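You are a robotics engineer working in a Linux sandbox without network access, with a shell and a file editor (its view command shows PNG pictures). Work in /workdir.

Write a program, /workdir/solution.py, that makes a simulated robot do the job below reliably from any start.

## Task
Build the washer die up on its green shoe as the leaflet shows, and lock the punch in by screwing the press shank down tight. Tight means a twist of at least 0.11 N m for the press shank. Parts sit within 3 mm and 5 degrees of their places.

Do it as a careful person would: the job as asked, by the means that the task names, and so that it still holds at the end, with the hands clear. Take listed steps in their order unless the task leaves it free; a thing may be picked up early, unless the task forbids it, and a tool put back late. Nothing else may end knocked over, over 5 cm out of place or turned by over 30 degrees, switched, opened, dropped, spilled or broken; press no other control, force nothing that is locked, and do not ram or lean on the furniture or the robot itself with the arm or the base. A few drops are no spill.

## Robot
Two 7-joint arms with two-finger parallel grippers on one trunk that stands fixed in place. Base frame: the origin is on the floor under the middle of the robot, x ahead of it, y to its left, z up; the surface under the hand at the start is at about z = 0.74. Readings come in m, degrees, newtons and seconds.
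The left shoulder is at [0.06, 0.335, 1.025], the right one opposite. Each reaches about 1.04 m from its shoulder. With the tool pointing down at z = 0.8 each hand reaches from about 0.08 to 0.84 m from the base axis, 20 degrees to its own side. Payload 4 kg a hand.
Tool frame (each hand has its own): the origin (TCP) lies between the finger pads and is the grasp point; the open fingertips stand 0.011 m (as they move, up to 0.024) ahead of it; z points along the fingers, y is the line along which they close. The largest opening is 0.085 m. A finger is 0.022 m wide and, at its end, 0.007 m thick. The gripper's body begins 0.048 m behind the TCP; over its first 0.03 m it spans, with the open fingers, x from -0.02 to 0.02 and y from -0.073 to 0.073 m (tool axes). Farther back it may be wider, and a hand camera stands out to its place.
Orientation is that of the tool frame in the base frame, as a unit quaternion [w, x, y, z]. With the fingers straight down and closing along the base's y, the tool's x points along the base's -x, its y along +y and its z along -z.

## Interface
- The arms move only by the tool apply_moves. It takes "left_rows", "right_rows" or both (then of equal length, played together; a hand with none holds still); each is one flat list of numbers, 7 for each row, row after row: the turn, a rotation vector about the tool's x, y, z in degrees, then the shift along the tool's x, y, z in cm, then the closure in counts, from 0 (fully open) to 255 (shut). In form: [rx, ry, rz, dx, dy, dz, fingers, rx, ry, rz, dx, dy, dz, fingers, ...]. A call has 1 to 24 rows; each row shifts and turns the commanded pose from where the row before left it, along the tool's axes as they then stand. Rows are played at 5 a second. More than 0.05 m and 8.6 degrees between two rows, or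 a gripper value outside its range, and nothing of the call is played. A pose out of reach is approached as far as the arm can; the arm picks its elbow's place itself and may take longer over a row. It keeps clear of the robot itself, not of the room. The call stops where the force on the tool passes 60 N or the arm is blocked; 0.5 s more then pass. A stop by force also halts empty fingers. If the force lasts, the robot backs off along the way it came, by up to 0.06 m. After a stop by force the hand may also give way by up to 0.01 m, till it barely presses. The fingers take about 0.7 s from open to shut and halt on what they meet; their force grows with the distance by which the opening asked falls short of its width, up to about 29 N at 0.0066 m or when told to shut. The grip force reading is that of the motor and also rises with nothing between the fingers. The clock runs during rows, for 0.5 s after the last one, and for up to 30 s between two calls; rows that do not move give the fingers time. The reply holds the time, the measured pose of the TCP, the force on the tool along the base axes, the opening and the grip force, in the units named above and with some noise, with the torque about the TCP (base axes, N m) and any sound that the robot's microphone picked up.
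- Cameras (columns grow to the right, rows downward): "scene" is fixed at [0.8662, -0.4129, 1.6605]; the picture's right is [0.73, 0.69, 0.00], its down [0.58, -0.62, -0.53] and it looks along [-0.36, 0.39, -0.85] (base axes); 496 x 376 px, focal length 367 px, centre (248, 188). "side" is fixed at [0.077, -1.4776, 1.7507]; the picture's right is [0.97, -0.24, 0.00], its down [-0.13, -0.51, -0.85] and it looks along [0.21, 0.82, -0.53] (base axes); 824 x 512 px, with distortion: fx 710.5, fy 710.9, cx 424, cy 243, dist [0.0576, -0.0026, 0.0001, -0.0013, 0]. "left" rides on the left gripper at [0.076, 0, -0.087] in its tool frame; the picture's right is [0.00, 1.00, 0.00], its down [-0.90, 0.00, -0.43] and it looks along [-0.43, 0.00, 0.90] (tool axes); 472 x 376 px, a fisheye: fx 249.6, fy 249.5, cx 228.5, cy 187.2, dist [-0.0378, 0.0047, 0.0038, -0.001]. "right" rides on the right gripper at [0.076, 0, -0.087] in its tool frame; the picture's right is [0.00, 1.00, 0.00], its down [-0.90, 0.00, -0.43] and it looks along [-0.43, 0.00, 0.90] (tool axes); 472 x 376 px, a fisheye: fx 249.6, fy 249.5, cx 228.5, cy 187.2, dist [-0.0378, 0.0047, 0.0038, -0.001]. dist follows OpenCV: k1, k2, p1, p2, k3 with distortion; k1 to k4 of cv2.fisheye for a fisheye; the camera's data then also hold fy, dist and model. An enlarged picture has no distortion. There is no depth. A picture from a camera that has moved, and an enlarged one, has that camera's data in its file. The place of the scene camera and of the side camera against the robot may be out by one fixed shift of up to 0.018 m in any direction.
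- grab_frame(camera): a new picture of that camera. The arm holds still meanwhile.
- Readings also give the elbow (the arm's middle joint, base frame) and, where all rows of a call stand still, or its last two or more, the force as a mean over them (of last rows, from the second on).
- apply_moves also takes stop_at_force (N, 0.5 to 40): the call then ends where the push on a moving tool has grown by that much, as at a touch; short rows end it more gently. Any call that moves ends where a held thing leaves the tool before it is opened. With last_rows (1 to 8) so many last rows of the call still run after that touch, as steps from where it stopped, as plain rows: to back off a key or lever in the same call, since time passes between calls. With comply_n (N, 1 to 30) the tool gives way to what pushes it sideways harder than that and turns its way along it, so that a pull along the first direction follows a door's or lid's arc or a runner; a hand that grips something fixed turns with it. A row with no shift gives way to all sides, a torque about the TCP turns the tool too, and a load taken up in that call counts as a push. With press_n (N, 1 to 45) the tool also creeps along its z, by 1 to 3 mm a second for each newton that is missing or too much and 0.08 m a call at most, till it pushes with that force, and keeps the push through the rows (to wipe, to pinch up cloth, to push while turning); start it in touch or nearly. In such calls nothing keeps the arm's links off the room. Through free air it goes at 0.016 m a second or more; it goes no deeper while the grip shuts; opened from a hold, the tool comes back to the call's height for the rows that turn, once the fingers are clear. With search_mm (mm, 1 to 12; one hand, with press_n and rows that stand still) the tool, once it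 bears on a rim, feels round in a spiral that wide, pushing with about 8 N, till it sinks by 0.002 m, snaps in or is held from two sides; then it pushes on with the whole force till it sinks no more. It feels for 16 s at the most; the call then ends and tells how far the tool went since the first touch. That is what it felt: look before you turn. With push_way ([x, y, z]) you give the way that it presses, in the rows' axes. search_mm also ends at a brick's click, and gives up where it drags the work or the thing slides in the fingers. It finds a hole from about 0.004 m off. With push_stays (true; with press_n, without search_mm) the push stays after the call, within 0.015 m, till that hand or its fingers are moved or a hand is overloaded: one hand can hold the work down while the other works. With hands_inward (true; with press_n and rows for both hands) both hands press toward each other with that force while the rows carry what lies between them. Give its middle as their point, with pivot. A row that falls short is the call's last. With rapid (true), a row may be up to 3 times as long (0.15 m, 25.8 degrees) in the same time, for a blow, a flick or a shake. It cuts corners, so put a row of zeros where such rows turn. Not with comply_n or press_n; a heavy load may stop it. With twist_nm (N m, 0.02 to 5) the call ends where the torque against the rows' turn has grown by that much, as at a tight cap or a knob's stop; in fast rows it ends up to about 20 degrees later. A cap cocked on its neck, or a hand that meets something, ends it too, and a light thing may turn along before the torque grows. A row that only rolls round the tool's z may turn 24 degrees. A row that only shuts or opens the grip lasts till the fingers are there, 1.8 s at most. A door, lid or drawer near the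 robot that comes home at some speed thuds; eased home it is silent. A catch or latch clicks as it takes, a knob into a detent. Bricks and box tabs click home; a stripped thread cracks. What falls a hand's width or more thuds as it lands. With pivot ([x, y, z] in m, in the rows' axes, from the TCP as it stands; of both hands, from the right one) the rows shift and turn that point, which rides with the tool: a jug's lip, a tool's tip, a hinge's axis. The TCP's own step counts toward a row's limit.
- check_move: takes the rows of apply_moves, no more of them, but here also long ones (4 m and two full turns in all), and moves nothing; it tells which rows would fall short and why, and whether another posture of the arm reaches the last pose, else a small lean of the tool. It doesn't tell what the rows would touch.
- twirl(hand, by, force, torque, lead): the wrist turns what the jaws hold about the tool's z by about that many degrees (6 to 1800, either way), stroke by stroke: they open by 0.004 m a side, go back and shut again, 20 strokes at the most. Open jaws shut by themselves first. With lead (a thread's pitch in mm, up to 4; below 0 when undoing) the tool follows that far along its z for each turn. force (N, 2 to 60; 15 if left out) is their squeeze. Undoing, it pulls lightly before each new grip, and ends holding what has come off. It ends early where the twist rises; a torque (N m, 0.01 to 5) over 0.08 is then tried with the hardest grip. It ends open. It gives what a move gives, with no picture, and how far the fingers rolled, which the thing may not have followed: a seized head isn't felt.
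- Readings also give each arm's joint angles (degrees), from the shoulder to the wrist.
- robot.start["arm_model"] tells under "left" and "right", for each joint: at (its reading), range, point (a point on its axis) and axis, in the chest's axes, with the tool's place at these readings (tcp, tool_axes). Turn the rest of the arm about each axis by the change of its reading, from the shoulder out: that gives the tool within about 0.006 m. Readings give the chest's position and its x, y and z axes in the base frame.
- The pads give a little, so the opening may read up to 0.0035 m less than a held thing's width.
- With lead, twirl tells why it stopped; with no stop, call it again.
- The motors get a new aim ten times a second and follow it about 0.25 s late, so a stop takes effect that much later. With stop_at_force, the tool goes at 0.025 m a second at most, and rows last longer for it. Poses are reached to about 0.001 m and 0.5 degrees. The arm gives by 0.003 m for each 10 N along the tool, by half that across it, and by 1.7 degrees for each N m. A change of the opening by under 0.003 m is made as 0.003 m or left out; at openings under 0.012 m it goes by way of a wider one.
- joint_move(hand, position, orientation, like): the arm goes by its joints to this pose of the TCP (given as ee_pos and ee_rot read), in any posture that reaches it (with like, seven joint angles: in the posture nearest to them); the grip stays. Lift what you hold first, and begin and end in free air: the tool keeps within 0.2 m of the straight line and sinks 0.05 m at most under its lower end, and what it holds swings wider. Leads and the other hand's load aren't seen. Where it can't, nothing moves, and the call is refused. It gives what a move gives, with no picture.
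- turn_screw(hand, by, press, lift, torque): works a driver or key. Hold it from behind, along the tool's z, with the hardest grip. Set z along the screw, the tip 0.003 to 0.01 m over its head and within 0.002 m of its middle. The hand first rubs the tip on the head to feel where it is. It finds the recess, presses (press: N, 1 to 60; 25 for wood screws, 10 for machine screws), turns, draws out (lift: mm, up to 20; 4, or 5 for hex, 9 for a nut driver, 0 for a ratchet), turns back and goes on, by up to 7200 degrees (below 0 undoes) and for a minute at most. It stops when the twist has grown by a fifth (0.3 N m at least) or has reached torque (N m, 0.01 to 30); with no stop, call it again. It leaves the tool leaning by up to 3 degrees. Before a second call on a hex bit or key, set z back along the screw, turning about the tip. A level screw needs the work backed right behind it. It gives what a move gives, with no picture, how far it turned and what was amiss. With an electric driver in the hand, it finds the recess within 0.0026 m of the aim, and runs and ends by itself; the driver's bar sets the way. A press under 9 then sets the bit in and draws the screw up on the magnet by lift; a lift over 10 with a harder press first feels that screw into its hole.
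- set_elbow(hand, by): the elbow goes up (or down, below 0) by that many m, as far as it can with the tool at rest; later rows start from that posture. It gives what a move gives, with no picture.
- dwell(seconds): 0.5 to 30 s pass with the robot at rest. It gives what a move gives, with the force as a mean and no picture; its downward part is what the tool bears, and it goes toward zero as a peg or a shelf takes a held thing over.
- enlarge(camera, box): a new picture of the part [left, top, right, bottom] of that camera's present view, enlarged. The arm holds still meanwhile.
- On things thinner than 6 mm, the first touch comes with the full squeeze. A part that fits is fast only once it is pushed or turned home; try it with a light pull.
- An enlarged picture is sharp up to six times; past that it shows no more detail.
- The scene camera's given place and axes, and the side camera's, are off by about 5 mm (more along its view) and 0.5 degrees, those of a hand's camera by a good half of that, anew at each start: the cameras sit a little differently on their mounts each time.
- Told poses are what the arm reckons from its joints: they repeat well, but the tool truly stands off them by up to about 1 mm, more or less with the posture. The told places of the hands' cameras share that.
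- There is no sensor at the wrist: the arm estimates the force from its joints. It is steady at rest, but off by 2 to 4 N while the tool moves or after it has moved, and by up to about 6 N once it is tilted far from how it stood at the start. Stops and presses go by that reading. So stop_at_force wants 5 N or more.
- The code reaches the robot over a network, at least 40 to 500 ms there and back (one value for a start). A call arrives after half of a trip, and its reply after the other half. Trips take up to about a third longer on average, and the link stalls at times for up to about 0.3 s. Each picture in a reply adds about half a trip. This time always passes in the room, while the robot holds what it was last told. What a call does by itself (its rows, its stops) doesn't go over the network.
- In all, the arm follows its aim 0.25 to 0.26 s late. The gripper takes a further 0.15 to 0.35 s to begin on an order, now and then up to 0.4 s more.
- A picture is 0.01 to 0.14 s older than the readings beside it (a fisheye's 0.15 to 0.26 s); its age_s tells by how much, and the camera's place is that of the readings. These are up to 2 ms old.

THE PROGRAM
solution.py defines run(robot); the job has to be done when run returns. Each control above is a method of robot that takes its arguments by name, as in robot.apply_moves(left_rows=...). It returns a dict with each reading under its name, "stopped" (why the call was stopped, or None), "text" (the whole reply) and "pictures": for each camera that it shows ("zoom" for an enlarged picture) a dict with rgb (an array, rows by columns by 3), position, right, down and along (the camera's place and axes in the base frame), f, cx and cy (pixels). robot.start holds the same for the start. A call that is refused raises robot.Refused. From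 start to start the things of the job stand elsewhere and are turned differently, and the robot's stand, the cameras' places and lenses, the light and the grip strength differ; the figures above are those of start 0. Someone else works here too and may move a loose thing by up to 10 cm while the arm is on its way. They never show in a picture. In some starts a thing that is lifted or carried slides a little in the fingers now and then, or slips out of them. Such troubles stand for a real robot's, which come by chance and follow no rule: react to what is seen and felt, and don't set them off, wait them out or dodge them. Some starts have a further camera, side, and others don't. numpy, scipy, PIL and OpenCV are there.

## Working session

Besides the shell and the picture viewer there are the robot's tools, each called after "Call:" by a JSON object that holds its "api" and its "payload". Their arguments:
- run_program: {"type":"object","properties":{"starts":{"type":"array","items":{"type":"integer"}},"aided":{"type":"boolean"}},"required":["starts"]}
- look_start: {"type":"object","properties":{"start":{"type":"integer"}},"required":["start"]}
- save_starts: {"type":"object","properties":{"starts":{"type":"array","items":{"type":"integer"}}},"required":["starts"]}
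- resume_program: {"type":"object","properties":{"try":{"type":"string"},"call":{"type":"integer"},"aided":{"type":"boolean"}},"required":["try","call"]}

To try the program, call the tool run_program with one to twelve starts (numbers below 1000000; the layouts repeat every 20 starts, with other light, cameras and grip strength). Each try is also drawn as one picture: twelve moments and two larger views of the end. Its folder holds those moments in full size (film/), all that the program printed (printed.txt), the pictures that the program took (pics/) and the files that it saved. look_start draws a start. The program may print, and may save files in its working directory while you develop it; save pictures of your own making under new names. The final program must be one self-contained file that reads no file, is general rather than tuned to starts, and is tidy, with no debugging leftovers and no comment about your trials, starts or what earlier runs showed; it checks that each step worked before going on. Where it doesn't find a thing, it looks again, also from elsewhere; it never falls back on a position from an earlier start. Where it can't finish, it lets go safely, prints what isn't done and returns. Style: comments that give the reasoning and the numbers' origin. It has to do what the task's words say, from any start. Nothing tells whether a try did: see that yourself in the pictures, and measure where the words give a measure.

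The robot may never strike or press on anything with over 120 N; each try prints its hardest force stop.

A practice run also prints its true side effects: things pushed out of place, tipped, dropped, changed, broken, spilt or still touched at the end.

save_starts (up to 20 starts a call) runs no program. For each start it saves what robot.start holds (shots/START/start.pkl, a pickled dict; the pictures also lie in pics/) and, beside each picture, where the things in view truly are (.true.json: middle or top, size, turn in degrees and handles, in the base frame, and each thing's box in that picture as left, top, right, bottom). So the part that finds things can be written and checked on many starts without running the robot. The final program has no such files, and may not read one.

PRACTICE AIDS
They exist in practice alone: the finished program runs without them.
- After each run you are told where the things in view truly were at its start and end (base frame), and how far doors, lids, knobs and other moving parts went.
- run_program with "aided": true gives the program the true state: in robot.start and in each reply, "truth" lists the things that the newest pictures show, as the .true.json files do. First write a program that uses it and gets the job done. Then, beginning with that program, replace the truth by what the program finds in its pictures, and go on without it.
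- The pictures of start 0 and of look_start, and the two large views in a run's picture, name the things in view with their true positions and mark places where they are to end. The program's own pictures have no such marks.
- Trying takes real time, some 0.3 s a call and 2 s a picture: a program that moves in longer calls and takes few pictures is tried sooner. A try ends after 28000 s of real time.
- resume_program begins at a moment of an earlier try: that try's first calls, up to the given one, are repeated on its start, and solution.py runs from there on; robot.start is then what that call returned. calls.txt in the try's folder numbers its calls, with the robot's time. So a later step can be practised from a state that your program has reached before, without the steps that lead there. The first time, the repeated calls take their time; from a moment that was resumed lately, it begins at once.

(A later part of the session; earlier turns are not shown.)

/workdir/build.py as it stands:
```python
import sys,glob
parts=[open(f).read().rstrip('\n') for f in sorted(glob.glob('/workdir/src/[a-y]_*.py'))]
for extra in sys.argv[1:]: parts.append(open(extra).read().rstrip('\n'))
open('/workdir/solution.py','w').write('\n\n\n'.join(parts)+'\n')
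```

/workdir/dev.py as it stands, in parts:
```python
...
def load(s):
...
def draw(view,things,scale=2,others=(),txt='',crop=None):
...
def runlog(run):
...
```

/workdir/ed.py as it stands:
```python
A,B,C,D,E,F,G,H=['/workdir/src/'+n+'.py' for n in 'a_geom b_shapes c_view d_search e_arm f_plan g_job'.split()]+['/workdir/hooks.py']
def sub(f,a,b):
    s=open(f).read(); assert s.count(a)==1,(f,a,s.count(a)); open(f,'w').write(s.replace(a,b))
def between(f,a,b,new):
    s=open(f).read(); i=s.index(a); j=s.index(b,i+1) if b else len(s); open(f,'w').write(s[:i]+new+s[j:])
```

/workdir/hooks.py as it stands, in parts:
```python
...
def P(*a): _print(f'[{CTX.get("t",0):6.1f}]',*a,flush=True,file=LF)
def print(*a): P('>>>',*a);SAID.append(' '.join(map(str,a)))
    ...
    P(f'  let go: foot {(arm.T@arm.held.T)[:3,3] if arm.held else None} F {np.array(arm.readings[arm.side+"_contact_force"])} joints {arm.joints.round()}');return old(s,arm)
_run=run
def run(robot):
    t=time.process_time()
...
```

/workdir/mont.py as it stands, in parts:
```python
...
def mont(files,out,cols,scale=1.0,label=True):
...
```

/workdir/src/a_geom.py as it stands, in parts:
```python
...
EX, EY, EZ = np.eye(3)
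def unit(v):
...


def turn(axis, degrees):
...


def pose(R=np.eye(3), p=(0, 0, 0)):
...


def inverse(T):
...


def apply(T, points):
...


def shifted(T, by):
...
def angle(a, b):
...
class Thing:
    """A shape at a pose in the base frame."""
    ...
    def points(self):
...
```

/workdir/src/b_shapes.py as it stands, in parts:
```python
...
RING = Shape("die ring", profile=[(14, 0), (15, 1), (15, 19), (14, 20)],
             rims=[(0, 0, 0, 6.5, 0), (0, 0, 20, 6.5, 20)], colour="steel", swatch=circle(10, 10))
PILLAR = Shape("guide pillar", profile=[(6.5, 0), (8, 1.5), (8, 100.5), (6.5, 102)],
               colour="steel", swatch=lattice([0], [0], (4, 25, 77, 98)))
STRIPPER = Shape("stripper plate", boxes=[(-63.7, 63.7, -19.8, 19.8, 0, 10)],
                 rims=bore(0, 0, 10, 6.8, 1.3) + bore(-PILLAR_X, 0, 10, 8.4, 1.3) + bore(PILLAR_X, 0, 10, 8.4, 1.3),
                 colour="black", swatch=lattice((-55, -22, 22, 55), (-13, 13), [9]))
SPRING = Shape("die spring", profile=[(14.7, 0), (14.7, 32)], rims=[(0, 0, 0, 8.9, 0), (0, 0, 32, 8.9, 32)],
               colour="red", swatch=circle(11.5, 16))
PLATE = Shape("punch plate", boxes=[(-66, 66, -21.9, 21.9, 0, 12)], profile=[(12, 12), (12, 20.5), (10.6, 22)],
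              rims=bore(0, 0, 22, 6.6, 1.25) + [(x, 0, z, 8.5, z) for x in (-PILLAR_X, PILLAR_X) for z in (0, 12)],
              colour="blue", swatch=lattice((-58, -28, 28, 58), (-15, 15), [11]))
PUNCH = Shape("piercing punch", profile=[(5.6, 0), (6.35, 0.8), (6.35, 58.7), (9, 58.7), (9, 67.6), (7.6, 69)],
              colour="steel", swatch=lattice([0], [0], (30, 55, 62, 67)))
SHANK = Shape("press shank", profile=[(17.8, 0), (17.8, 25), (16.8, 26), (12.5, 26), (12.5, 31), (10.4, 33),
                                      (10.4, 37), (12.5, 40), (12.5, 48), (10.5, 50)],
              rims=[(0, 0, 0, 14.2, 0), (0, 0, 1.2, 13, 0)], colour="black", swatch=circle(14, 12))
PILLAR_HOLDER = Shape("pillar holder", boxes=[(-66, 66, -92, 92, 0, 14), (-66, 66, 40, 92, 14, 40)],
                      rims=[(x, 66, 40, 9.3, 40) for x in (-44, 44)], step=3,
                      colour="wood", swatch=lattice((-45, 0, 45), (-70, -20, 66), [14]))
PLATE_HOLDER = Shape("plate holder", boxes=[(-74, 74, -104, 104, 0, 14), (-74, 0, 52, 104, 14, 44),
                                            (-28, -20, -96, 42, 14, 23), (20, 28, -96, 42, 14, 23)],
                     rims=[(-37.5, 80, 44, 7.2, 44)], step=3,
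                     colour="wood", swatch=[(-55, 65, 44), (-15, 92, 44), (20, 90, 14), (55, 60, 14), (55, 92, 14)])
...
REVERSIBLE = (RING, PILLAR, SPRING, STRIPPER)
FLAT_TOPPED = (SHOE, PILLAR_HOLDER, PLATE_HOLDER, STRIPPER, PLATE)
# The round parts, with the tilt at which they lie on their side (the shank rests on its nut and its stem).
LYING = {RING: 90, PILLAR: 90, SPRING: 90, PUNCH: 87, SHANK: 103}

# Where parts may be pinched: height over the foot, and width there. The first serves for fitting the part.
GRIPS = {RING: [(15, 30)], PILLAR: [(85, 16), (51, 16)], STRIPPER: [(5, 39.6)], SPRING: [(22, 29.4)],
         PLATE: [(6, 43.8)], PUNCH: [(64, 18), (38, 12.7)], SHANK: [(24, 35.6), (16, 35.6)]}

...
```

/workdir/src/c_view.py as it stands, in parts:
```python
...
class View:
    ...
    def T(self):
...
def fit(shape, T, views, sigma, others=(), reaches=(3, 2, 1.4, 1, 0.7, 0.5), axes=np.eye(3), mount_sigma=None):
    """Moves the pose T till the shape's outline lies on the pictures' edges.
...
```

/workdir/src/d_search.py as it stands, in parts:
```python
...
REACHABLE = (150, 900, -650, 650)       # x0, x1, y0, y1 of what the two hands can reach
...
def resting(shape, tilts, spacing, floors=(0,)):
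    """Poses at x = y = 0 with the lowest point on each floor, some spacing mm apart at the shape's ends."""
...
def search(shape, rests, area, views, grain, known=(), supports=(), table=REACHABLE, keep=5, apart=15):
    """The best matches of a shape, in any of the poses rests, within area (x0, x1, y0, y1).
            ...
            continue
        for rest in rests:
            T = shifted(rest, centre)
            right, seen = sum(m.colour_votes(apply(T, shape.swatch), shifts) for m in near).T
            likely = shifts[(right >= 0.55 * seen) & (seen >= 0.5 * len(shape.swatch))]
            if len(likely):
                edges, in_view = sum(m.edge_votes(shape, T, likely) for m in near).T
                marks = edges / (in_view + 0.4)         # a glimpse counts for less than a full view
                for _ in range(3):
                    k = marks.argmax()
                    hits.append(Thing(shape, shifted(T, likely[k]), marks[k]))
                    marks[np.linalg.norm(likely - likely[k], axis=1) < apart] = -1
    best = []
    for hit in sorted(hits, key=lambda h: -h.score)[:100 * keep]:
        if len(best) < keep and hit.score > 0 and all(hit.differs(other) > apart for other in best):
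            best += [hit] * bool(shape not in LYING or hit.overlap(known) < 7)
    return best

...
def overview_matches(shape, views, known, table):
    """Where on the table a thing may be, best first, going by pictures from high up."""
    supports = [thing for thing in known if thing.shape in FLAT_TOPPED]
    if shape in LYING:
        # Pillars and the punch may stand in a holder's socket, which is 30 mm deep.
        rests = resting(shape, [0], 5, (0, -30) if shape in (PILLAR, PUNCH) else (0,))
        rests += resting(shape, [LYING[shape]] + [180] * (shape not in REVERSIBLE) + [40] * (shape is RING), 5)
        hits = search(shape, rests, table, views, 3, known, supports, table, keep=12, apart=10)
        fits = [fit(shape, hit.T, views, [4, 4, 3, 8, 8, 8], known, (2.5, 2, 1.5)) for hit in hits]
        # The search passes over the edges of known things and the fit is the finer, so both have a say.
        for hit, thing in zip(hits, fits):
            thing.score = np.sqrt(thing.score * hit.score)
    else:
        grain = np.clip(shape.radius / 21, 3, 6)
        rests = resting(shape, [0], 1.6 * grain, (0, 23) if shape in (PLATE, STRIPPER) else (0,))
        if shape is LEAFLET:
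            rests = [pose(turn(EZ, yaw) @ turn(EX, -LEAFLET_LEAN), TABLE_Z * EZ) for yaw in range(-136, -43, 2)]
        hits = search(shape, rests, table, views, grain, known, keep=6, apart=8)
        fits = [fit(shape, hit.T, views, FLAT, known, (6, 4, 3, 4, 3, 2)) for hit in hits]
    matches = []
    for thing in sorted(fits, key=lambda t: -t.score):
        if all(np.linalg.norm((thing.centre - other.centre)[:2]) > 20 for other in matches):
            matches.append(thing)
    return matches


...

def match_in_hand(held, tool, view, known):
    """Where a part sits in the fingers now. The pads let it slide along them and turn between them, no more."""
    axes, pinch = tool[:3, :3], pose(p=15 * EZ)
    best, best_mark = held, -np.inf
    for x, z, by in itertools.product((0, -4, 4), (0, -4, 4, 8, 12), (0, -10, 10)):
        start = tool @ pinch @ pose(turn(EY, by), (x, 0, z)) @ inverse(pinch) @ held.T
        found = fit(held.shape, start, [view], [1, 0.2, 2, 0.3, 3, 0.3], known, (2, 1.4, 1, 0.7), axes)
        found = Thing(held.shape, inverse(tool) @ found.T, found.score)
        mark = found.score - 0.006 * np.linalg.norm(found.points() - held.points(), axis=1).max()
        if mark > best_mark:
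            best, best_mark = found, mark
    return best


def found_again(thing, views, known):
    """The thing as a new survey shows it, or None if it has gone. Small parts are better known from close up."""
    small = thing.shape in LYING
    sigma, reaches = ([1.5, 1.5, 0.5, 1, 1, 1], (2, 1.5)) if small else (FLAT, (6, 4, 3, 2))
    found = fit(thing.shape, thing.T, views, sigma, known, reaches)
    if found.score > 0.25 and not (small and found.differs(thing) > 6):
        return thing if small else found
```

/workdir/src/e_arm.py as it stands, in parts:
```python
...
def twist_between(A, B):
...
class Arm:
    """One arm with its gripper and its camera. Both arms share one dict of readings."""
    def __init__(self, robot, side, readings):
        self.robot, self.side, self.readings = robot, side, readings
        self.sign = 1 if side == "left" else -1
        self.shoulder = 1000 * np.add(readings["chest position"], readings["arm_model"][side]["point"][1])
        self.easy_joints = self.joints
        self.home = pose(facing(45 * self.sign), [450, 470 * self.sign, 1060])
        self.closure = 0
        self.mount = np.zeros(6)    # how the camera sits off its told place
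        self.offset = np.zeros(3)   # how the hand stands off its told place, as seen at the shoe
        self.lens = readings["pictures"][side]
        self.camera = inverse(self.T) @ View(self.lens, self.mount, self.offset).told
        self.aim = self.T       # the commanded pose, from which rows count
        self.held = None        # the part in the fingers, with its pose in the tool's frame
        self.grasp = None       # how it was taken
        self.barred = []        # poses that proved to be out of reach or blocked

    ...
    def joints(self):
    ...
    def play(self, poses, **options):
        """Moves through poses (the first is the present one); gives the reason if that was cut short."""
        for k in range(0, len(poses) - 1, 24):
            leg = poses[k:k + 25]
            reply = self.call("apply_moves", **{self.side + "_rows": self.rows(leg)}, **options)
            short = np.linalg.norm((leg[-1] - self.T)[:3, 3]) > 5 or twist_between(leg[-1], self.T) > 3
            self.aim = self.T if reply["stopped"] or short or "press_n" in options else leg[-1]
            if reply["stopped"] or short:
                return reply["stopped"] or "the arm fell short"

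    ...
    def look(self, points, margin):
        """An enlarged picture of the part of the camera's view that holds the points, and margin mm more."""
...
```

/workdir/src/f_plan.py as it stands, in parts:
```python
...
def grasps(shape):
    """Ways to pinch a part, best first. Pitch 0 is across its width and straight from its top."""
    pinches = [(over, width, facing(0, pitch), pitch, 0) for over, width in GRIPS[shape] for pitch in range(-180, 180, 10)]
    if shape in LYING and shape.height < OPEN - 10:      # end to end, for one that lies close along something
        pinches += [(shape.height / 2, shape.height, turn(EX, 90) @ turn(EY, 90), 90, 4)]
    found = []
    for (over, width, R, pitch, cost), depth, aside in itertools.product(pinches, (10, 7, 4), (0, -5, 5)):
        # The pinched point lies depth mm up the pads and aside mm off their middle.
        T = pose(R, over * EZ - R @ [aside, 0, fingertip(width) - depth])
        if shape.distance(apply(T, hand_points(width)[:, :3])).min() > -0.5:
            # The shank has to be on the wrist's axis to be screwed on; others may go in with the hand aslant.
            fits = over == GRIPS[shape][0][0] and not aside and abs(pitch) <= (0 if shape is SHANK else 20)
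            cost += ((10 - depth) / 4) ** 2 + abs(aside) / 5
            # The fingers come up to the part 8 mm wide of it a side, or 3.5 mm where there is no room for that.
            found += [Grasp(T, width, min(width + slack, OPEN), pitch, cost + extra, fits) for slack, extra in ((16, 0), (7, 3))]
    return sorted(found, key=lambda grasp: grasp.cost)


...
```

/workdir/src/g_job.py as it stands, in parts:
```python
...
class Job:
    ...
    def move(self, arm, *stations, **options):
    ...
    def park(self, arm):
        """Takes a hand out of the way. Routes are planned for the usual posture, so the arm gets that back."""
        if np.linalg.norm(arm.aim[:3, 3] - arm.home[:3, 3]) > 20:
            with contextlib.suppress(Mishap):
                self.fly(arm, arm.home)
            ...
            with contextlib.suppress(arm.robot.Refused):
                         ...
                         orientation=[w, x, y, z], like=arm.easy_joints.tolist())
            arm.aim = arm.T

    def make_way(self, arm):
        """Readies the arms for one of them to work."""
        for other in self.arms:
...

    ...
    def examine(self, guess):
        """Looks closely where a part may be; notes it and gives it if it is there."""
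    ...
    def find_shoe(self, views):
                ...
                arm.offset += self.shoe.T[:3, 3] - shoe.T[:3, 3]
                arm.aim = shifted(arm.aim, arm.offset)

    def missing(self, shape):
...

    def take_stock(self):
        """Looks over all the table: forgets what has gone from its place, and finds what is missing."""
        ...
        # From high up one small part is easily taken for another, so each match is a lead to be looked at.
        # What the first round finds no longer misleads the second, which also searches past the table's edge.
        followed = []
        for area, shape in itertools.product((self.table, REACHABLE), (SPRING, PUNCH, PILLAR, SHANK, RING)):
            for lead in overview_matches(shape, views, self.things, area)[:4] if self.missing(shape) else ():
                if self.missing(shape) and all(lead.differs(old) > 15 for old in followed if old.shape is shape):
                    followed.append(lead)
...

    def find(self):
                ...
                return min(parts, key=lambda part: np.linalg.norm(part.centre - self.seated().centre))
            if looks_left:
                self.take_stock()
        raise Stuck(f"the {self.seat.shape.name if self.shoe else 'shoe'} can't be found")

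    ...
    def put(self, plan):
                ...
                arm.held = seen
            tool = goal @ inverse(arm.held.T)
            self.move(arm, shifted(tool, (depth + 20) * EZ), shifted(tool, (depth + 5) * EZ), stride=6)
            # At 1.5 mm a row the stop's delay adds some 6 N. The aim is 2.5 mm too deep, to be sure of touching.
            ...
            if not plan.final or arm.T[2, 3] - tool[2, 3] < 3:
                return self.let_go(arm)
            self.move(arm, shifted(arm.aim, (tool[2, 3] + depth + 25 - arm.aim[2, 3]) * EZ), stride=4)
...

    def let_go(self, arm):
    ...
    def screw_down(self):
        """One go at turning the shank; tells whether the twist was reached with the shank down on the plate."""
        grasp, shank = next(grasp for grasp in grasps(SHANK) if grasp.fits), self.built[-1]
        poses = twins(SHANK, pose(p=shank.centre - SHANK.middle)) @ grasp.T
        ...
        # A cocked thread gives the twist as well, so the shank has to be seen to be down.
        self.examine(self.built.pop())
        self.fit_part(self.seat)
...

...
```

```bash
cd /workdir && python3 - <<'EOF'
from ed import *
import re
# step 2: measured pose as the base of all rows
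sub(E,"        self.aim = self.T       # the commanded pose, from which rows count\n","")
sub(E,'''            short = np.linalg.norm((leg[-1] - self.T)[:3, 3]) > 5 or twist_between(leg[-1], self.T) > 3
            self.aim = self.T if reply["stopped"] or short or "press_n" in options else leg[-1]
            if reply["stopped"] or short:
''','''            # A push that ends lets the arm spring back by some mm, and small errors of angle add up over the way.
            slack = 8 + 0.015 * np.linalg.norm((leg[-1] - poses[0])[:3, 3])
            short = np.linalg.norm((leg[-1] - self.T)[:3, 3]) > slack or twist_between(leg[-1], self.T) > 4
            if reply["stopped"] or short:
''')
sub(G,"            arm.aim = arm.T\n\n    def make_way","\n    def make_way")
sub(G,"                arm.aim = shifted(arm.aim, arm.offset)\n","")
sub(G,"        arm.aim = arm.T\n        self.let_go(arm)","        self.let_go(arm)")
for f in (E,F,G):
    s=open(f).read(); s=s.replace("arm.aim","arm.T").replace("self.aim","self.T").replace("a.aim","a.T"); open(f,'w').write(s)
# step 1
sub(G,"grasp, shank = next(grasp for grasp in grasps(SHANK) if grasp.fits), self.built[-1]","grasp, shank = next(grasp for grasp in grasps(SHANK) if grasp.fits), self.built.pop()")
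sub(G,"self.examine(self.built.pop())","self.examine(shank)")
EOF
grep -n "aim" src/*.py hooks.py; cat dev.py | head -60; cat t20.py; python3 - <<'EOF'
import pickle
L=pickle.load(open('/workdir/runs/020_start8/log.pkl','rb'))
for l in L:
    if l['tag']=='hand' and l['r'][0][0]=='piercing punch': print([t for t in l['truth'] if 'punch' in t['name']]); break
EOF
```

```text
src/g_job.py:277:            # At 1.5 mm a row the stop's delay adds some 6 N. The aim is 2.5 mm too deep, to be sure of touching.
import pickle,glob,numpy as np,cv2,time,sys
from mont import mont
for f in sorted(glob.glob('/workdir/src/[a-y]_*.py')): exec(compile(open(f).read(),f,'exec'),globals())
np.set_printoptions(precision=2,suppress=True,linewidth=170)
def load(s):
    d=sorted(glob.glob(f'/workdir/runs/00[4-6]_start{s}'))[-1]; return pickle.load(open(d+'/log.pkl','rb'))
STARTS=[17]+[s for s in range(20,40) if s!=37]
def draw(view,things,scale=2,others=(),txt='',crop=None):
    im=cv2.resize(view.rgb[...,::-1].copy(),None,fx=scale,fy=scale,interpolation=cv2.INTER_CUBIC)
    for t in things:
        p,_=view.outline(t.shape,t.T,others)
        if len(p):
          for u in view.project(p)[0]: cv2.circle(im,tuple(int(x) for x in np.round(((u+.5)*scale-.5)*16)),12,(0,255,0),-1,cv2.LINE_AA,4)
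    if crop is not None:
        u=view.project(things[0].points())[0]*scale; a=np.maximum(u.min(0)-crop,0).astype(int); b=(u.max(0)+crop).astype(int); im=im[a[1]:b[1],a[0]:b[0]].copy()
    cv2.putText(im,txt,(3,16),0,.55,(0,255,255),1)
    return im
def fitdims(build,d0,sets,iters=4,reach=0.8,verbose=True,ms=None):
    """sets: list of [T,views,sigma]; alternates pose fits and a joint step of dims + poses"""
    d=dict(d0);keys=list(d)
    for it in range(iters):
        S=build(**d);H=np.eye(len(keys))*1e-1;g=np.zeros(len(keys))
        Ss=[build(**{**d,k:d[k]+1e-4}) for k in keys]
        for st in sets:
            st[0]=fit(S,st[0],st[1],st[2],reaches=(2.5,1.5,reach),mount_sigma=ms).T
            Js=[];es=[];ws=[]
            for v in st[1]:
                eye=apply(inverse(st[0]),v.T[:3,3]); p,t=S.outline(eye); P=apply(st[0],p);ok=v.shows(P)
                if ok.sum()<6: continue
                n,off,cl,dep=v.find_edges(P,t@st[0][:3,:3].T,reach); u=v.project(P)[0];px=dep/v.f
                cols=[]
                for S2 in Ss:
                    p2,_=S2.outline(eye)
                    cols.append(((v.project(apply(st[0],p2))[0]-u)*n).sum(1)/1e-4*px if len(p2)==len(p) and np.abs(p2-p).max()<.01 else np.zeros(len(p)))
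                for k in range(6):
                    e=np.zeros(6);e[k]=1e-4
                    cols.append(((v.project(apply(nudged(st[0],e),p))[0]-u)*n).sum(1)/1e-4*px)
                if ms is not None:
                  for k in range(6):
                    v.mount[k]+=1e-5;cols.append(((v.project(P)[0]-u)*n).sum(1)/1e-5*px);v.mount[k]-=1e-5
                Js.append(np.array(cols).T[ok]);es.append((off*px)[ok]);ws.append((cl/(1+(off*px/(reach/2))**2)**2/(0.09+px**2))[ok])
            if not Js: continue
            J=np.vstack(Js);e=np.concatenate(es);w=np.concatenate(ws);n=len(keys)
            A=J.T@(J*w[:,None]);b=J.T@(w*e);pr=(np.array(st[2])*[1,1,1,.0175,.0175,.0175])**-2.
            if ms is not None:
                pm=(np.array(ms)*[1,1,1,.0175,.0175,.0175])**-2.;pr=np.r_[pr,pm];b[-6:]-=pm*st[1][0].mount
            A[n:,n:]+=np.diag(pr)
            K=A[:n,n:]@np.linalg.inv(A[n:,n:]);H+=A[:n,:n]-K@A[n:,:n];g+=b[:n]-K@b[n:]
        s=np.linalg.solve(H,g)
        for k,x in zip(keys,s): d[k]+=x
    if verbose: print({k:round(float(x),2) for k,x in d.items()})
    return d
def shoe0():
    L,W,H,s,rp,rh,cp,ch=72,42,26,46,15.25,8.1,1.25,1.3
    rims=[(0,0,H,rp+cp,H),(0,0,H-cp,rp,H)]+[r for x in(-s,s) for r in ((x,0,H,rh+ch,H),(x,0,H-ch,rh,H))]
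    return Shape('shoe',boxes=[(-L,L,-W,W,0,H),(-95.7,95.7,-29.7,29.7,0,10)],rims=rims)
def calib0(V,zs=10):
    S=shoe0();v=V[0];im=v.smooth;mask=((im[...,1]>1.15*im[...,0])&(im[...,1]>.95*im[...,2])).astype(np.uint8)
    n,lab,st,c=cv2.connectedComponentsWithStats(mask);k=1+np.argmax(st[1:,4])
    r=v.T[:3,:3]@np.r_[(c[k]-v.c)/v.f,1];p=v.T[:3,3]+r*(760-v.T[2,3])/r[2]
from dev import *
# offline: can the planner get hold of parts that fell and rolled against things?
st=pickle.load(open('shots/0/start.pkl','rb'))
class R: start=st
exec(open('t15.py').read().split('class R: start=st')[1].split('for s in map')[0])
rng=np.random.default_rng(int(sys.argv[1]));CASES=[]
for s in map(int,sys.argv[2:]):
    L,K=world(s);V=[l['v'] for l in L if l['tag']=='survey']
    J=Job(R);J.shoe=K[0];J.loose=K[1:];J.table=table_area(K[0],V,K)
    for S in LYING: J.loose+=[true_thing(S,t,V,K) for t in truth(L,S.name)]
    for a in J.arms: a.can_reach=lambda *x:True
    J.make_way=lambda a:None
    for seat in SEATS:
        J.seat=seat;part=J.find();J.loose.remove(part);S=seat.shape
        for rep in range(200):
            t=rng.random();p=t*part.centre+(1-t)*J.seated().centre+rng.normal(0,35,3);p[2]=0
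            tilt=0 if S not in LYING or (S in(RING,SPRING,SHANK) and rng.random()<.35) else LYING[S]
            fl=ground([k for k in J.things if k.shape in FLAT_TOPPED],p[None]+[0,0,740])[0]
            T=shifted(pose(turn(EZ,rng.random()*360))@resting(S,[tilt],999,[fl])[0],p);f=Thing(S,T)
            if f.overlap(J.things)>0.3: continue
            if tilt and fl==0:
                d=unit(np.cross(f.axis,EZ))*rng.choice([-1,1])
                for k in range(int(rng.exponential(70))):
                    g=Thing(S,shifted(f.T,d))
                    if g.overlap(J.things)>0.1: break
                    f=g
            break
        part=f;res='';t0=time.process_time()
        for k in range(4):
            try: p=J.plan(part)
            except Mishap: res+='NONE';break
            res+='F' if p.final else 'a'
            if p.final: break
            part=Thing(S,p.place@inverse(p.grasp.T))
        near=min(J.things,key=lambda k:k.distance(f.points()).min())
        print(s,S.name,tilt,f.centre.round(),'floor',round(fl),near.shape.name,round(near.distance(f.points()).min(),1),res,'%.0fs'%(time.process_time()-t0),flush=True)
        if not res.endswith('F'): CASES.append((s,S.name,f.T,[(k.shape.name,k.T) for k in J.things],J.table,SEATS.index(seat)));pickle.dump(CASES,open(f'v/cases{sys.argv[1]}.pkl','wb'))
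        J.built.append(J.seated())
[{'name': 'punch plate', 'centre': [0.476, 0.05, 0.83], 'size': [0.132, 0.044, 0.022], 'yaw': 90.0, 'tilt': 0, 'foot_top_z': [0.819, 0.841]}, {'name': 'piercing punch', 'centre': [0.476, 0.048, 0.9], 'size': [0.018, 0.018, 0.069], 'yaw': 40.0, 'tilt': 3, 'foot_top_z': [0.865, 0.935]}]
```

```bash
cd /workdir && sed -n 60,120p dev.py; cat > t21.py <<'EOF'
from dev import *
# in-hand fit variants on logged views
def mih(held,tool,view,known,sig,sides):
    axes, pinch = tool[:3, :3], pose(p=15 * EZ)
    best, best_mark = held, -np.inf
    for x, z, by,sd in itertools.product((0, -4, 4), (0, -4, 4, 8, 12), (0, -10, 10),sides):
        start = tool @ pinch @ pose(turn(EY, by)@turn(EX,sd), (x, 0, z)) @ inverse(pinch) @ held.T
        found = fit(held.shape, start, [view], sig, known, (2, 1.4, 1, 0.7), axes)
        found = Thing(held.shape, inverse(tool) @ found.T, found.score)
        mark = found.score - 0.006 * np.linalg.norm(found.points() - held.points(), axis=1).max()
        if mark > best_mark: best, best_mark = found, mark
    return best
ims=[]
for run in sorted(glob.glob('runs/020_start*')):
    L=runlog(run.split('/')[1])
    for l in L:
        if l['tag']=='hand' and l['held'][0].shape is PUNCH:
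            held=l['held'][0];tool=l['tool'];v=l['views'][0]
            tr=[t for t in l['truth'] if t['name']==held.shape.name][0]
            for sig,sides in (([1,.2,2,.3,3,.3],[0]),([1,.7,2,2,3,.3],[0,-2.5,2.5])):
                r=mih(held,tool,v,l['known'],sig,sides);w=Thing(r.shape,tool@r.T)
                print(run,'score %.2f'%r.score,'foot',r.T[:3,3],'rot',np.degrees(Rotation.from_matrix(r.T[:3,:3]@held.T[:3,:3].T).as_rotvec()),'tilt %.1f'%angle(w.axis,EZ),tr['tilt'],'err',w.centre-np.array(tr['centre'])*1000)
            ims.append(draw(v,[w],2,l['known'],run[5:],30))
            break
mont(ims,'v/m.png',4,1)
EOF
OMP_NUM_THREADS=1 python3 t21.py
```

```text
    r=v.T[:3,:3]@np.r_[(c[k]-v.c)/v.f,1];p=v.T[:3,3]+r*(760-v.T[2,3])/r[2]
    T=fit(S,pose(turn(EZ,90),[p[0],p[1],740]),V[:1],[10,10,.1,.01,.01,5],reaches=(8,5,3,2)).T
    return fit(S,T,V,[10,10,zs,.01,.01,5],reaches=(6,4,3,2,1.4,1,.7,.5),mount_sigma=[2,2,3.5,.3,.3,.3])
def rect(v,o,ex,ey,w,h,ppm=6,grid=10):
    xs=(np.arange(int(w*ppm))/ppm-w/2);ys=(np.arange(int(h*ppm))/ppm-h/2)
    P=o+xs[None,:,None]*np.array(ex)+ys[:,None,None]*np.array(ey)
    u=v.project(P)[0].astype(np.float32)
    im=cv2.remap(v.rgb[...,::-1].copy(),u,None,cv2.INTER_CUBIC); ov=im.copy()
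    for k in range(-40,41):
        x=int(round((k*grid+w/2)*ppm));y=int(round((k*grid+h/2)*ppm))
        cv2.line(ov,(x,0),(x,9999),(255,255,0),1);cv2.line(ov,(0,y),(9999,y),(255,255,0),1)
        cv2.putText(im,str(k*grid),(x+2,10),0,.35,(0,255,255));cv2.putText(im,str(k*grid),(0,y-2),0,.35,(0,255,255))
    return cv2.addWeighted(im,.8,ov,.2,0)
def data(s):
    L=load(s);C=pickle.load(open('/workdir/cal.pkl','rb'))[s]
    for l in L[:-1]: l['v']=View(l['pic'],C[l['h']][0].copy())
    return L,C
def truth(L,name): return [t for t in L[-1]['T'] if t['name']==name]
SH={v.name:v for v in list(globals().values()) if isinstance(v,Shape)}
def world(s):
    L=load(s);M,K=pickle.load(open(f'/workdir/v/w{s}.pkl','rb'))
    for l in L[:-1]: l['v']=mkview(l,M)
    return L,[Thing(SH[n],T) for n,T in K]

def mkview(l,M): return View(l['pic'],M[l['h']],np.zeros(3),[Thing(fingers(round(l['gap']*1000)),pose(l['pose'][1],l['pose'][0]*1000))])
def runlog(run):
    d=glob.glob(f'/workdir/runs/{run}*')[0]; L=pickle.load(open(d+'/log.pkl','rb'))
    th=lambda ts:[Thing(SH[n],T,s) for n,T,s in ts]
    for l in L:
        V=[]
        for v in l['views']:
            w=View.__new__(View); w.rgb=cv2.imdecode(v['rgb'],1); w.told=v['told'];w.f=v['f'];w.c=v['c'];w.mount=v['mount'];w.offset=np.zeros(3);w.screens=[Thing(fingers(g),T) for g,T in v['screens']]
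            w.smooth=cv2.GaussianBlur(w.rgb.astype(np.float32),(0,0),1.0); V.append(w)
        l['views']=V
        for k in ('guesses','known','r','held'):
            if k in l: l[k]=th(l[k])
    return L
runs/020_start1 score 0.58 foot [ 0.2   0.81 83.26] rot [-1.09 -0.3  -0.01] tilt 0.9 1 err [-0.4   1.04 -0.47]
runs/020_start1 score 0.61 foot [ 0.32  1.12 83.09] rot [-1.43 -0.29  0.03] tilt 1.2 1 err [-0.37  0.88 -0.31]
runs/020_start10 score 0.61 foot [-0.16  0.33 84.08] rot [-0.72  0.01 -0.  ] tilt 0.9 1 err [1.33 0.23 0.13]
runs/020_start10 score 0.62 foot [-0.09  0.43 83.98] rot [-0.84  0.    0.  ] tilt 1.0 1 err [1.37 0.16 0.23]
runs/020_start11 score 0.58 foot [ 0.2   0.81 83.26] rot [-1.09 -0.3  -0.01] tilt 0.9 1 err [-0.4   1.04 -0.47]
runs/020_start11 score 0.61 foot [ 0.32  1.12 83.09] rot [-1.43 -0.29  0.03] tilt 1.2 1 err [-0.37  0.88 -0.31]
runs/020_start5 score 0.66 foot [-0.63  0.86 82.9 ] rot [-0.04  0.26  0.  ] tilt 0.3 1 err [ 0.16 -0.35  1.5 ]
runs/020_start5 score 0.66 foot [-0.51  0.96 82.71] rot [-0.08  0.24 -0.03] tilt 0.3 1 err [ 0.21 -0.49  1.7 ]
runs/020_start6 score 0.59 foot [ 1.29 -0.69 83.9 ] rot [ 0.25  0.45 -0.  ] tilt 0.3 0 err [ 0.09 -0.51 -0.37]
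runs/020_start6 score 0.59 foot [ 1.3  -0.82 83.9 ] rot [ 0.37  0.45 -0.01] tilt 0.4 0 err [ 0.14 -0.46 -0.36]
runs/020_start7 score 0.61 foot [-2.3   0.87 84.67] rot [-0.8  -2.74  0.04] tilt 3.0 1 err [-1.03  1.96 -0.9 ]
runs/020_start7 score 0.64 foot [ 2.16  1.5  82.86] rot [-1.34 -0.17 -0.  ] tilt 1.4 1 err [ 1.09 -0.07  0.94]
runs/020_start8 score 0.46 foot [-0.34  1.38 84.96] rot [-1.57 -0.18  0.  ] tilt 1.5 3 err [0.77 0.43 0.19]
runs/020_start8 score 0.68 foot [ 0.3   2.36 84.13] rot [-2.64 -0.1   0.01] tilt 2.5 3 err [ 0.86 -0.25  1.  ]
runs/020_start9 score 0.44 foot [-4.17  1.02 81.47] rot [-1.12 -0.57 -0.02] tilt 1.0 2 err [0.7  1.22 0.42]
runs/020_start9 score 0.68 foot [-3.19  2.92 80.54] rot [-2.83 -0.31 -0.01] tilt 2.5 2 err [0.83 0.03 1.3 ]
```

```bash
cd /workdir && python3 - <<'EOF'
from ed import *
between(D,'def match_in_hand','def found_again','''def match_in_hand(held, tool, view, known):
    """Where a part sits in the fingers now. It may slide along the pads and turn between them, and tip a little."""
    pinch = pose(p=15 * EZ)

    def settle(T, R, shift=(0, 0, 0)):
        start = tool @ pinch @ pose(R, shift) @ inverse(pinch) @ T
        found = fit(held.shape, start, [view], [1, 0.7, 2, 2, 3, 0.3], known, (2, 1.4, 1, 0.7), tool[:3, :3])
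        return Thing(held.shape, inverse(tool) @ found.T, found.score)

    def mark(found):
        return found.score - 0.006 * np.linalg.norm(found.points() - held.points(), axis=1).max()

    slides = itertools.product((0, -4, 4), [0], (0, -4, 4, 8, 12))
    fits = [settle(held.T, turn(EY, by), slide) for slide in slides for by in (0, -10, 10)]
    best = sorted(fits, key=mark)[-4:]
    return max(best + [settle(found.T, turn(EX, by)) for found in best for by in (-2.5, 2.5)], key=mark)


''')
sub('dev.py',"glob.glob(f'/workdir/runs/{run}*')[0]","sorted(glob.glob(f'/workdir/runs/{run}*'))[0]")
EOF
cat > t21.py <<'EOF'
from dev import *
import collections
ims=[];S=collections.defaultdict(list)
for run in sorted(glob.glob('runs/020_start*')):
    L=runlog(run.split('/')[1])
    for l in L:
        if l['tag']=='hand':
            held=l['held'][0];tool=l['tool'];v=l['views'][0]
            tr=[t for t in l['truth'] if t['name']==held.shape.name]
            if not tr: continue
            t0=time.process_time();r=match_in_hand(held,tool,v,l['known']);w=Thing(r.shape,tool@r.T);o=Thing(r.shape,tool@l['r'][0].T)
            tr=min(tr,key=lambda t:np.linalg.norm(np.array(t['centre'])*1000-w.centre))
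            S[held.shape.name].append([r.score,l['r'][0].score,np.linalg.norm((w.centre-np.array(tr['centre'])*1000)[:2]),np.linalg.norm((o.centre-np.array(tr['centre'])*1000)[:2]),abs(min(angle(w.axis,EZ),angle(w.axis,-EZ))-min(tr['tilt'],180-tr['tilt'])),abs(min(angle(o.axis,EZ),angle(o.axis,-EZ))-min(tr['tilt'],180-tr['tilt'])),time.process_time()-t0])
for k,v in S.items(): print(k,len(v),'mean',np.mean(v,0),'max',np.max(v,0))
EOF
OMP_NUM_THREADS=1 python3 t21.py
```

```text
die ring 8 mean [0.75 0.74 0.64 0.63 0.27 0.17 0.9 ] max [0.79 0.78 1.3  1.24 0.4  0.38 0.95]
guide pillar 17 mean [0.68 0.67 0.81 0.91 0.38 0.37 0.85] max [0.77 0.76 1.66 2.55 0.76 0.86 0.88]
stripper plate 8 mean [0.65 0.64 0.79 0.77 0.79 0.51 1.12] max [0.7  0.69 1.59 1.6  1.56 0.92 1.17]
die spring 16 mean [0.69 0.68 0.93 1.   0.36 0.5  0.82] max [0.71 0.71 1.7  1.99 0.82 1.01 0.84]
punch plate 8 mean [0.58 0.57 0.72 0.71 0.61 0.4  1.26] max [0.59 0.58 1.21 1.32 1.04 0.9  1.31]
piercing punch 10 mean [0.64 0.59 0.88 1.04 0.37 0.68 0.85] max [0.7  0.7  1.37 2.21 0.67 1.97 0.9 ]
press shank 18 mean [0.66 0.64 0.64 0.84 0.44 0.76 1.23] max [0.72 0.71 1.27 4.07 1.01 5.79 1.28]
```

```bash
cd /workdir && grep -h "overview guide\|overview pierc" runs/020_start{1,5,6,7,8,11}/log.txt | cut -c1-170 | head -24; python3 - <<'EOF'
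from ed import *
sub(D,"[1, 0.7, 2, 2, 3, 0.3], known, (2, 1.4, 1, 0.7), tool[:3, :3])","sigma, known, (2, 1.4, 1, 0.7), tool[:3, :3])")
sub(D,"    pinch = pose(p=15 * EZ)\n\n    def settle","    pinch, sigma = pose(p=15 * EZ), [1, 0.7, 2, 2 if held.shape in LYING else 0.3, 3, 0.3]\n\n    def settle")
sub(D,"It may slide along the pads and turn between them, and tip a little.","It may slide and turn between the pads; a round one may also tip.")
sub(B,'''# Where parts may be pinched: height over the foot, and width there. The first serves for fitting the part.
GRIPS = {RING: [(15, 30)], PILLAR: [(85, 16), (51, 16)], STRIPPER: [(5, 39.6)], SPRING: [(22, 29.4)],
         PLATE: [(6, 43.8)],''','''# Where parts may be pinched: height over the foot, and width there. A round part is fitted by the first.
GRIPS = {RING: [(15, 30)], PILLAR: [(85, 16), (51, 16)], STRIPPER: [(5, 39.6), (7.5, 39.6)], SPRING: [(22, 29.4)],
         PLATE: [(6, 43.8), (9, 43.8)],''')
sub(F,"fits = over == GRIPS[shape][0][0] and not aside and abs(pitch) <= (0 if shape is SHANK else 20)",
 "fits = shape not in LYING or (over == GRIPS[shape][0][0] and not aside)\n            fits &= abs(pitch) <= (0 if shape is SHANK else 20)")
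EOF
python3 - <<'EOF'
import os;os.chdir('/workdir')
from dev import *
for S in (STRIPPER,PLATE,PUNCH,RING):
    print(S.name,[(round(g.cost,1),g.pitch,g.T[:3,3].round(1).tolist(),g.gap) for g in grasps(S) if g.fits and g.pitch==0])
EOF
```

```text
[ 163.8]  overview piercing punch: [660.  11. 775.] 0.63 [707. 318. 814.] 0.41 [701. 231. 815.] 0.39 12s
[ 189.7]  overview guide pillar: [701. 230. 801.] 0.53 [704. 317. 801.] 0.52 [844. 162. 749.] 0.48 8s
[ 525.6]  overview guide pillar: [629. 217. 761.] 0.43 [630. 264. 761.] 0.28 6s
[ 149.0]  overview piercing punch: [ 600. -249.  774.] 0.59 [551. 140. 813.] 0.48 [563. 228. 814.] 0.30 9s
[ 171.6]  overview guide pillar: [551. 139. 801.] 0.52 [563. 227. 801.] 0.45 [ 292. -170.  791.] 0.30 7s
[ 178.5]  overview piercing punch: [686. -85. 775.] 0.62 [553. 362. 816.] 0.39 [564. 272. 814.] 0.38 9s
[ 201.8]  overview guide pillar: [553. 360. 802.] 0.52 [562. 273. 802.] 0.50 [ 662. -232.  746.] 0.28 6s
[ 137.3]  overview piercing punch: [ 698. -161.  775.] 0.60 [537. 178. 816.] 0.38 [524. 265. 816.] 0.36 8s
[ 167.1]  overview guide pillar: [536. 178. 801.] 0.56 [525. 265. 829.] 0.38 [361. 195. 744.] 0.27 6s
[ 182.3]  overview piercing punch: [498. -89. 775.] 0.54 [499. 297. 815.] 0.40 [476. 381. 814.] 0.40 8s
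[ 203.9]  overview guide pillar: [498. 297. 801.] 0.47 [476. 383. 801.] 0.45 [ 341. -276.  760.] 0.32 6s
[ 151.3]  overview piercing punch: [ 598. -251.  774.] 0.50 [517. 394. 814.] 0.48 [267. 129. 776.] 0.34 5s
[ 171.6]  overview guide pillar: [516. 397. 799.] 0.47 [273. 131. 794.] 0.37 [351. 339. 791.] 0.21 4s
[ 299.7]  overview guide pillar: [ 764. -630.  749.] 0.32 [ 629. -497.  749.] 0.31 [ 269. -498.  748.] 0.30 5s
[ 678.7]  overview guide pillar: [ 264. -160.  762.] 0.31 [551. 315. 829.] 0.30 [ 269. -129.  762.] 0.24 4s
stripper plate [(0.0, 0, [0.0, 0.0, 17.3], 55.6), (0.0, 0, [0.0, 0.0, 19.8], 55.6), (0.6, 0, [0.0, 0.0, 20.3], 55.6), (0.6, 0, [0.0, 0.0, 22.8], 55.6), (1.0, 0, [-5.0, 0.0, 17.3], 55.6), (1.0, 0, [5.0, 0.0, 17.3], 55.6), (1.0, 0, [-5.0, 0.0, 19.8], 55.6), (1.0, 0, [5.0, 0.0, 19.8], 55.6), (1.6, 0, [-5.0, 0.0, 20.3], 55.6), (1.6, 0, [5.0, 0.0, 20.3], 55.6), (1.6, 0, [-5.0, 0.0, 22.8], 55.6), (1.6, 0, [5.0, 0.0, 22.8], 55.6), (2.2, 0, [0.0, 0.0, 23.3], 55.6), (2.2, 0, [0.0, 0.0, 25.8], 55.6), (3.0, 0, [0.0, 0.0, 17.3], 46.6), (3.0, 0, [0.0, 0.0, 19.8], 46.6), (3.2, 0, [-5.0, 0.0, 23.3], 55.6), (3.2, 0, [5.0, 0.0, 23.3], 55.6), (3.2, 0, [-5.0, 0.0, 25.8], 55.6), (3.2, 0, [5.0, 0.0, 25.8], 55.6), (3.6, 0, [0.0, 0.0, 20.3], 46.6), (3.6, 0, [0.0, 0.0, 22.8], 46.6), (4.0, 0, [-5.0, 0.0, 17.3], 46.6), (4.0, 0, [5.0, 0.0, 17.3], 46.6), (4.0, 0, [-5.0, 0.0, 19.8], 46.6), (4.0, 0, [5.0, 0.0, 19.8], 46.6), (4.6, 0, [-5.0, 0.0, 20.3], 46.6), (4.6, 0, [5.0, 0.0, 20.3], 46.6), (4.6, 0, [-5.0, 0.0, 22.8], 46.6), (4.6, 0, [5.0, 0.0, 22.8], 46.6), (5.2, 0, [0.0, 0.0, 23.3], 46.6), (5.2, 0, [0.0, 0.0, 25.8], 46.6), (6.2, 0, [-5.0, 0.0, 23.3], 46.6), (6.2, 0, [5.0, 0.0, 23.3], 46.6), (6.2, 0, [-5.0, 0.0, 25.8], 46.6), (6.2, 0, [5.0, 0.0, 25.8], 46.6)]
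punch plate [(0.0, 0, [0.0, 0.0, 17.7], 59.8), (0.0, 0, [0.0, 0.0, 20.7], 59.8), (0.6, 0, [0.0, 0.0, 20.7], 59.8), (0.6, 0, [0.0, 0.0, 23.7], 59.8), (1.0, 0, [-5.0, 0.0, 17.7], 59.8), (1.0, 0, [5.0, 0.0, 17.7], 59.8), (1.0, 0, [-5.0, 0.0, 20.7], 59.8), (1.0, 0, [5.0, 0.0, 20.7], 59.8), (1.6, 0, [-5.0, 0.0, 20.7], 59.8), (1.6, 0, [5.0, 0.0, 20.7], 59.8), (1.6, 0, [-5.0, 0.0, 23.7], 59.8), (1.6, 0, [5.0, 0.0, 23.7], 59.8), (2.2, 0, [0.0, 0.0, 23.7], 59.8), (2.2, 0, [0.0, 0.0, 26.7], 59.8), (3.0, 0, [0.0, 0.0, 17.7], 50.8), (3.0, 0, [0.0, 0.0, 20.7], 50.8), (3.2, 0, [-5.0, 0.0, 23.7], 59.8), (3.2, 0, [5.0, 0.0, 23.7], 59.8), (3.2, 0, [-5.0, 0.0, 26.7], 59.8), (3.2, 0, [5.0, 0.0, 26.7], 59.8), (3.6, 0, [0.0, 0.0, 20.7], 50.8), (3.6, 0, [0.0, 0.0, 23.7], 50.8), (4.0, 0, [-5.0, 0.0, 17.7], 50.8), (4.0, 0, [5.0, 0.0, 17.7], 50.8), (4.0, 0, [-5.0, 0.0, 20.7], 50.8), (4.0, 0, [5.0, 0.0, 20.7], 50.8), (4.6, 0, [-5.0, 0.0, 20.7], 50.8), (4.6, 0, [5.0, 0.0, 20.7], 50.8), (4.6, 0, [-5.0, 0.0, 23.7], 50.8), (4.6, 0, [5.0, 0.0, 23.7], 50.8), (5.2, 0, [0.0, 0.0, 23.7], 50.8), (5.2, 0, [0.0, 0.0, 26.7], 50.8), (6.2, 0, [-5.0, 0.0, 23.7], 50.8), (6.2, 0, [5.0, 0.0, 23.7], 50.8), (6.2, 0, [-5.0, 0.0, 26.7], 50.8), (6.2, 0, [5.0, 0.0, 26.7], 50.8)]
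piercing punch [(0.0, 0, [0.0, 0.0, 78.1], 34), (0.6, 0, [0.0, 0.0, 81.1], 34), (2.2, 0, [0.0, 0.0, 84.1], 34), (3.0, 0, [0.0, 0.0, 78.1], 25), (3.6, 0, [0.0, 0.0, 81.1], 25), (5.2, 0, [0.0, 0.0, 84.1], 25)]
die ring [(0.0, 0, [0.0, 0.0, 28.4], 46), (0.6, 0, [0.0, 0.0, 31.4], 46), (2.2, 0, [0.0, 0.0, 34.4], 46), (3.0, 0, [0.0, 0.0, 28.4], 37), (3.6, 0, [0.0, 0.0, 31.4], 37), (5.2, 0, [0.0, 0.0, 34.4], 37)]
```

```bash
cd /workdir && python3 - <<'EOF'
from ed import *
sub(D,'''        # Pillars and the punch may stand in a holder's socket, which is 30 mm deep.
        rests = resting(shape, [0], 5, (0, -30) if shape in (PILLAR, PUNCH) else (0,))
        rests += resting(shape, [LYING[shape]] + [180] * (shape not in REVERSIBLE) + [40] * (shape is RING), 5)
        hits = search(shape, rests, table, views, 3, known, supports, table, keep=12, apart=10)
''','''        rests = resting(shape, [0, LYING[shape]] + [180] * (shape not in REVERSIBLE) + [40] * (shape is RING), 5)
        hits = search(shape, rests, table, views, 3, known, supports, table, keep=12, apart=10)
        # Pillars and the punch come in a holder's sockets, 30 mm deep; these rank with a good hit (0.6).
        hits += [Thing(shape, holder.T @ pose(p=(x, y, holder.shape.height - 30)), 0.6)
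                 for holder in known if holder.shape is HOLDER_OF.get(shape) for x, y, _ in holder.shape.bores]
''')
sub(B,"# The round parts, with the tilt","HOLDER_OF = {PILLAR: PILLAR_HOLDER, PUNCH: PLATE_HOLDER}\n# The round parts, with the tilt")
EOF
cat t11.py; cat t15.py | head -20; (OMP_NUM_THREADS=1 python3 t20.py 1 20 21 22 23 24 25 26 27 28 29 > v/t20a.txt &  OMP_NUM_THREADS=1 python3 t20.py 2 30 31 32 33 34 35 36 17 38 39 > v/t20b.txt; wait); cat v/t20[ab].txt | grep -v " F [0-9]*s\| aF [0-9]*s"; cat v/t20[ab].txt | wc -l
```

```text
from dev import *
for s in map(int,sys.argv[1:]) if len(sys.argv)>1 else STARTS:
    L,K=world(s);V=[l['v'] for l in L if l['tag']=='survey'];out=f'{s}:'
    A=table_area(K[0],V,K);out+=f' {(np.array(A)-np.repeat(K[0].T[:2,3],2)).round().astype(int)}'
    sup=K[:5];t1=time.time()
    for S,tilts,fl,n in((SPRING,[0,90],[0],2),(PILLAR,[0,90],[-30,0],2),(RING,[0,40,90],[0],1),(PUNCH,[0,87,180],[-30,0],1),(SHANK,[0,103,180],[0],1)):
        hs=search(S,resting(S,tilts[:1],5,fl)+resting(S,tilts[1:],5),A,V,3,K,sup,A,keep=12,apart=10)
        fs=sorted([fit(S,h.T,V,[4,4,3,8,8,8],K,reaches=(2.5,2,1.5)) for h in hs],key=lambda f:-f.score)
        hs=[]
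        for f in fs:
            if all(np.linalg.norm(f.centre-h.centre)>20 for h in hs): hs.append(f)
        T=[np.array(t['centre'])*1000 for t in truth(L,S.name)]
        out+=f' | {S.name[-5:]}'
        for h in hs[:n+1]:
            e=min(np.linalg.norm(h.centre-t) for t in T)
            out+=f' {h.score*100:.0f}'+(f'[{e:.0f}]' if e<30 else '')
        K=K+hs[:n]
    print(out,f'{time.time()-t1:.0f}s',flush=True)
from dev import *
# offline planning on recorded worlds with true part poses
st=pickle.load(open('shots/0/start.pkl','rb'))
class R: start=st
def true_thing(S,t,V,K):
    c=np.array(t['centre'])*1000
    if t['tilt'] in(0,180): Rm=turn(EY,t['tilt'])
    else:
        rests=[pose(T[:3,:3],T[:3,3]*[1,1,0]+[0,0,c[2]-(T[:3,:3]@S.middle)[2]]) for T in resting(S,[t['tilt']],3)]
        hs=search(S,rests,around(c,2),V,2,K,keep=8,apart=5);Rm=max((fit(S,h.T,V,[2,2,1,2,2,4],K) for h in hs),key=lambda f:f.score).T[:3,:3]
    return Thing(S,pose(Rm,c-Rm@S.middle))
for s in map(int,sys.argv[1:]):
    L,K=world(s);V=[l['v'] for l in L if l['tag']=='survey']
    J=Job(R);J.shoe=K[0];J.loose=K[1:];J.table=table_area(K[0],V,K)
    for S in LYING: J.loose+=[true_thing(S,t,V,K) for t in truth(L,S.name)]
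    for a in J.arms: a.can_reach=lambda *x:True
    J.make_way=lambda a:None
    out=f'{s}:'
    for seat in SEATS:
        J.seat=seat;part=J.find();J.loose.remove(part)
20 press shank 103 [ 463. -130.  757.] floor 0 plate holder 1.8 aaF 4s
21 stripper plate 0 [ 445. -220.  745.] floor 0 plate holder 7.7 NONE 1s
21 punch plate 0 [537. -69. 751.] floor 0 plate holder 0.7 NONE 1s
22 guide pillar 90 [658.  71. 748.] floor 0 pillar holder 28.6 aaF 2s
22 stripper plate 0 [ 551. -158.  772.] floor 27 guide pillar -0.6 NONE 2s
22 press shank 103 [ 640. -267.  757.] floor 0 plate holder 21.4 aaF 4s
24 stripper plate 0 [551. -60. 770.] floor 25 shoe 0.0 NONE 3s
26 guide pillar 90 [573. 239. 748.] floor 0 pillar holder 17.2 aaF 3s
26 stripper plate 0 [499.  52. 745.] floor 0 shoe 2.5 NONE 1s
26 punch plate 0 [599. -79. 751.] floor 0 shoe 7.3 NONE 1s
28 stripper plate 0 [ 361. -157.  745.] floor 0 plate holder 10.5 NONE 1s
30 die spring 90 [533.  34. 755.] floor 0 shoe 0.4 aaF 5s
31 piercing punch 87 [483.  -7. 748.] floor 0 shoe 2.0 NONE 2s
31 press shank 103 [362.   3. 757.] floor 0 shoe 4.7 aaF 8s
34 stripper plate 0 [ 419. -228.  745.] floor 0 shoe 11.4 NONE 1s
34 piercing punch 87 [ 416. -242.  748.] floor 0 plate holder 21.3 aaF 4s
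35 punch plate 0 [ 433. -172.  765.] floor 14 plate holder 0.0 NONE 3s
35 piercing punch 87 [ 892. -162.  748.] floor 0 leaflet 96.0 NONE 1s
36 stripper plate 0 [487. -57. 771.] floor 26 shoe -0.0 NONE 3s
36 punch plate 0 [518. -57. 798.] floor 47 stripper plate -0.0 NONE 4s
36 piercing punch 87 [ 595. -185.  748.] floor 0 press shank -0.3 aaF 3s
17 guide pillar 90 [643. 271. 748.] floor 0 pillar holder 4.6 NONE 2s
38 stripper plate 0 [ 395. -118.  745.] floor 0 shoe -0.4 NONE 1s
38 die spring 90 [430. -21. 803.] floor 48 stripper plate -0.0 aaF 35s
39 die spring 90 [ 587. -102.  755.] floor 0 shoe 0.3 aaF 5s
180
```

```bash
cd /workdir && python3 - <<'EOF'
from ed import *
sub(G,'''    def take_stock(self):''','''    def take_stock(self, thorough=False):''')
sub(G,'''        # What the first round finds no longer misleads the second, which also searches past the table's edge.
        followed = []
        for area, shape in itertools.product((self.table, REACHABLE), (SPRING, PUNCH, PILLAR, SHANK, RING)):
            for lead in overview_matches(shape, views, self.things, area)[:4] if self.missing(shape) else ():
''','''        # What the first round finds no longer misleads the second. The table's edges may have been misjudged.
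        followed, areas = [], (self.table, REACHABLE if thorough else self.table)
        for area, shape in itertools.product(areas, (SPRING, PILLAR, PUNCH, SHANK, RING)):
            for lead in overview_matches(shape, views, self.things, area)[:3 + thorough] if self.missing(shape) else ():
''')
sub(G,'''            if looks_left:
                self.take_stock()''','''            if looks_left:
                self.take_stock(thorough=looks_left < 3)''')
sub(G,'''        for _ in range(3):
            view = arm.look(apply(arm.T, arm.held.points()), 15)''','''        # The picture tells least about the part's place along the camera's line, so further tries go aside that way.
        for aside in (0, 2.5, -2.5):
            view = arm.look(apply(arm.T, arm.held.points()), 15)''')
sub(G,"            tool = goal @ inverse(arm.held.T)\n            self.move(arm, shifted(tool, (depth + 20)","            tool = shifted(goal @ inverse(arm.held.T), aside * unit(arm.T[:3, 0] * [1, 1, 0]))\n            self.move(arm, shifted(tool, (depth + 20)")
sub(H,"_run=run\n","""_play=Arm.play
def play(s,poses,**k):
    r=_play(s,poses,**k)
    if r=='the arm fell short': P('   SHORT',s.side,'goal',poses[-1][:3,3],'at',s.T[:3,3],'tw %.1f'%twist_between(poses[-1],s.T),len(poses),s.joints.round(),k)
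    return r
Arm.play=play
_run=run
""")
EOF
python3 build.py hooks.py && python3 -c "import solution" ; rm -f log.txt
```

```text
(no output)
```

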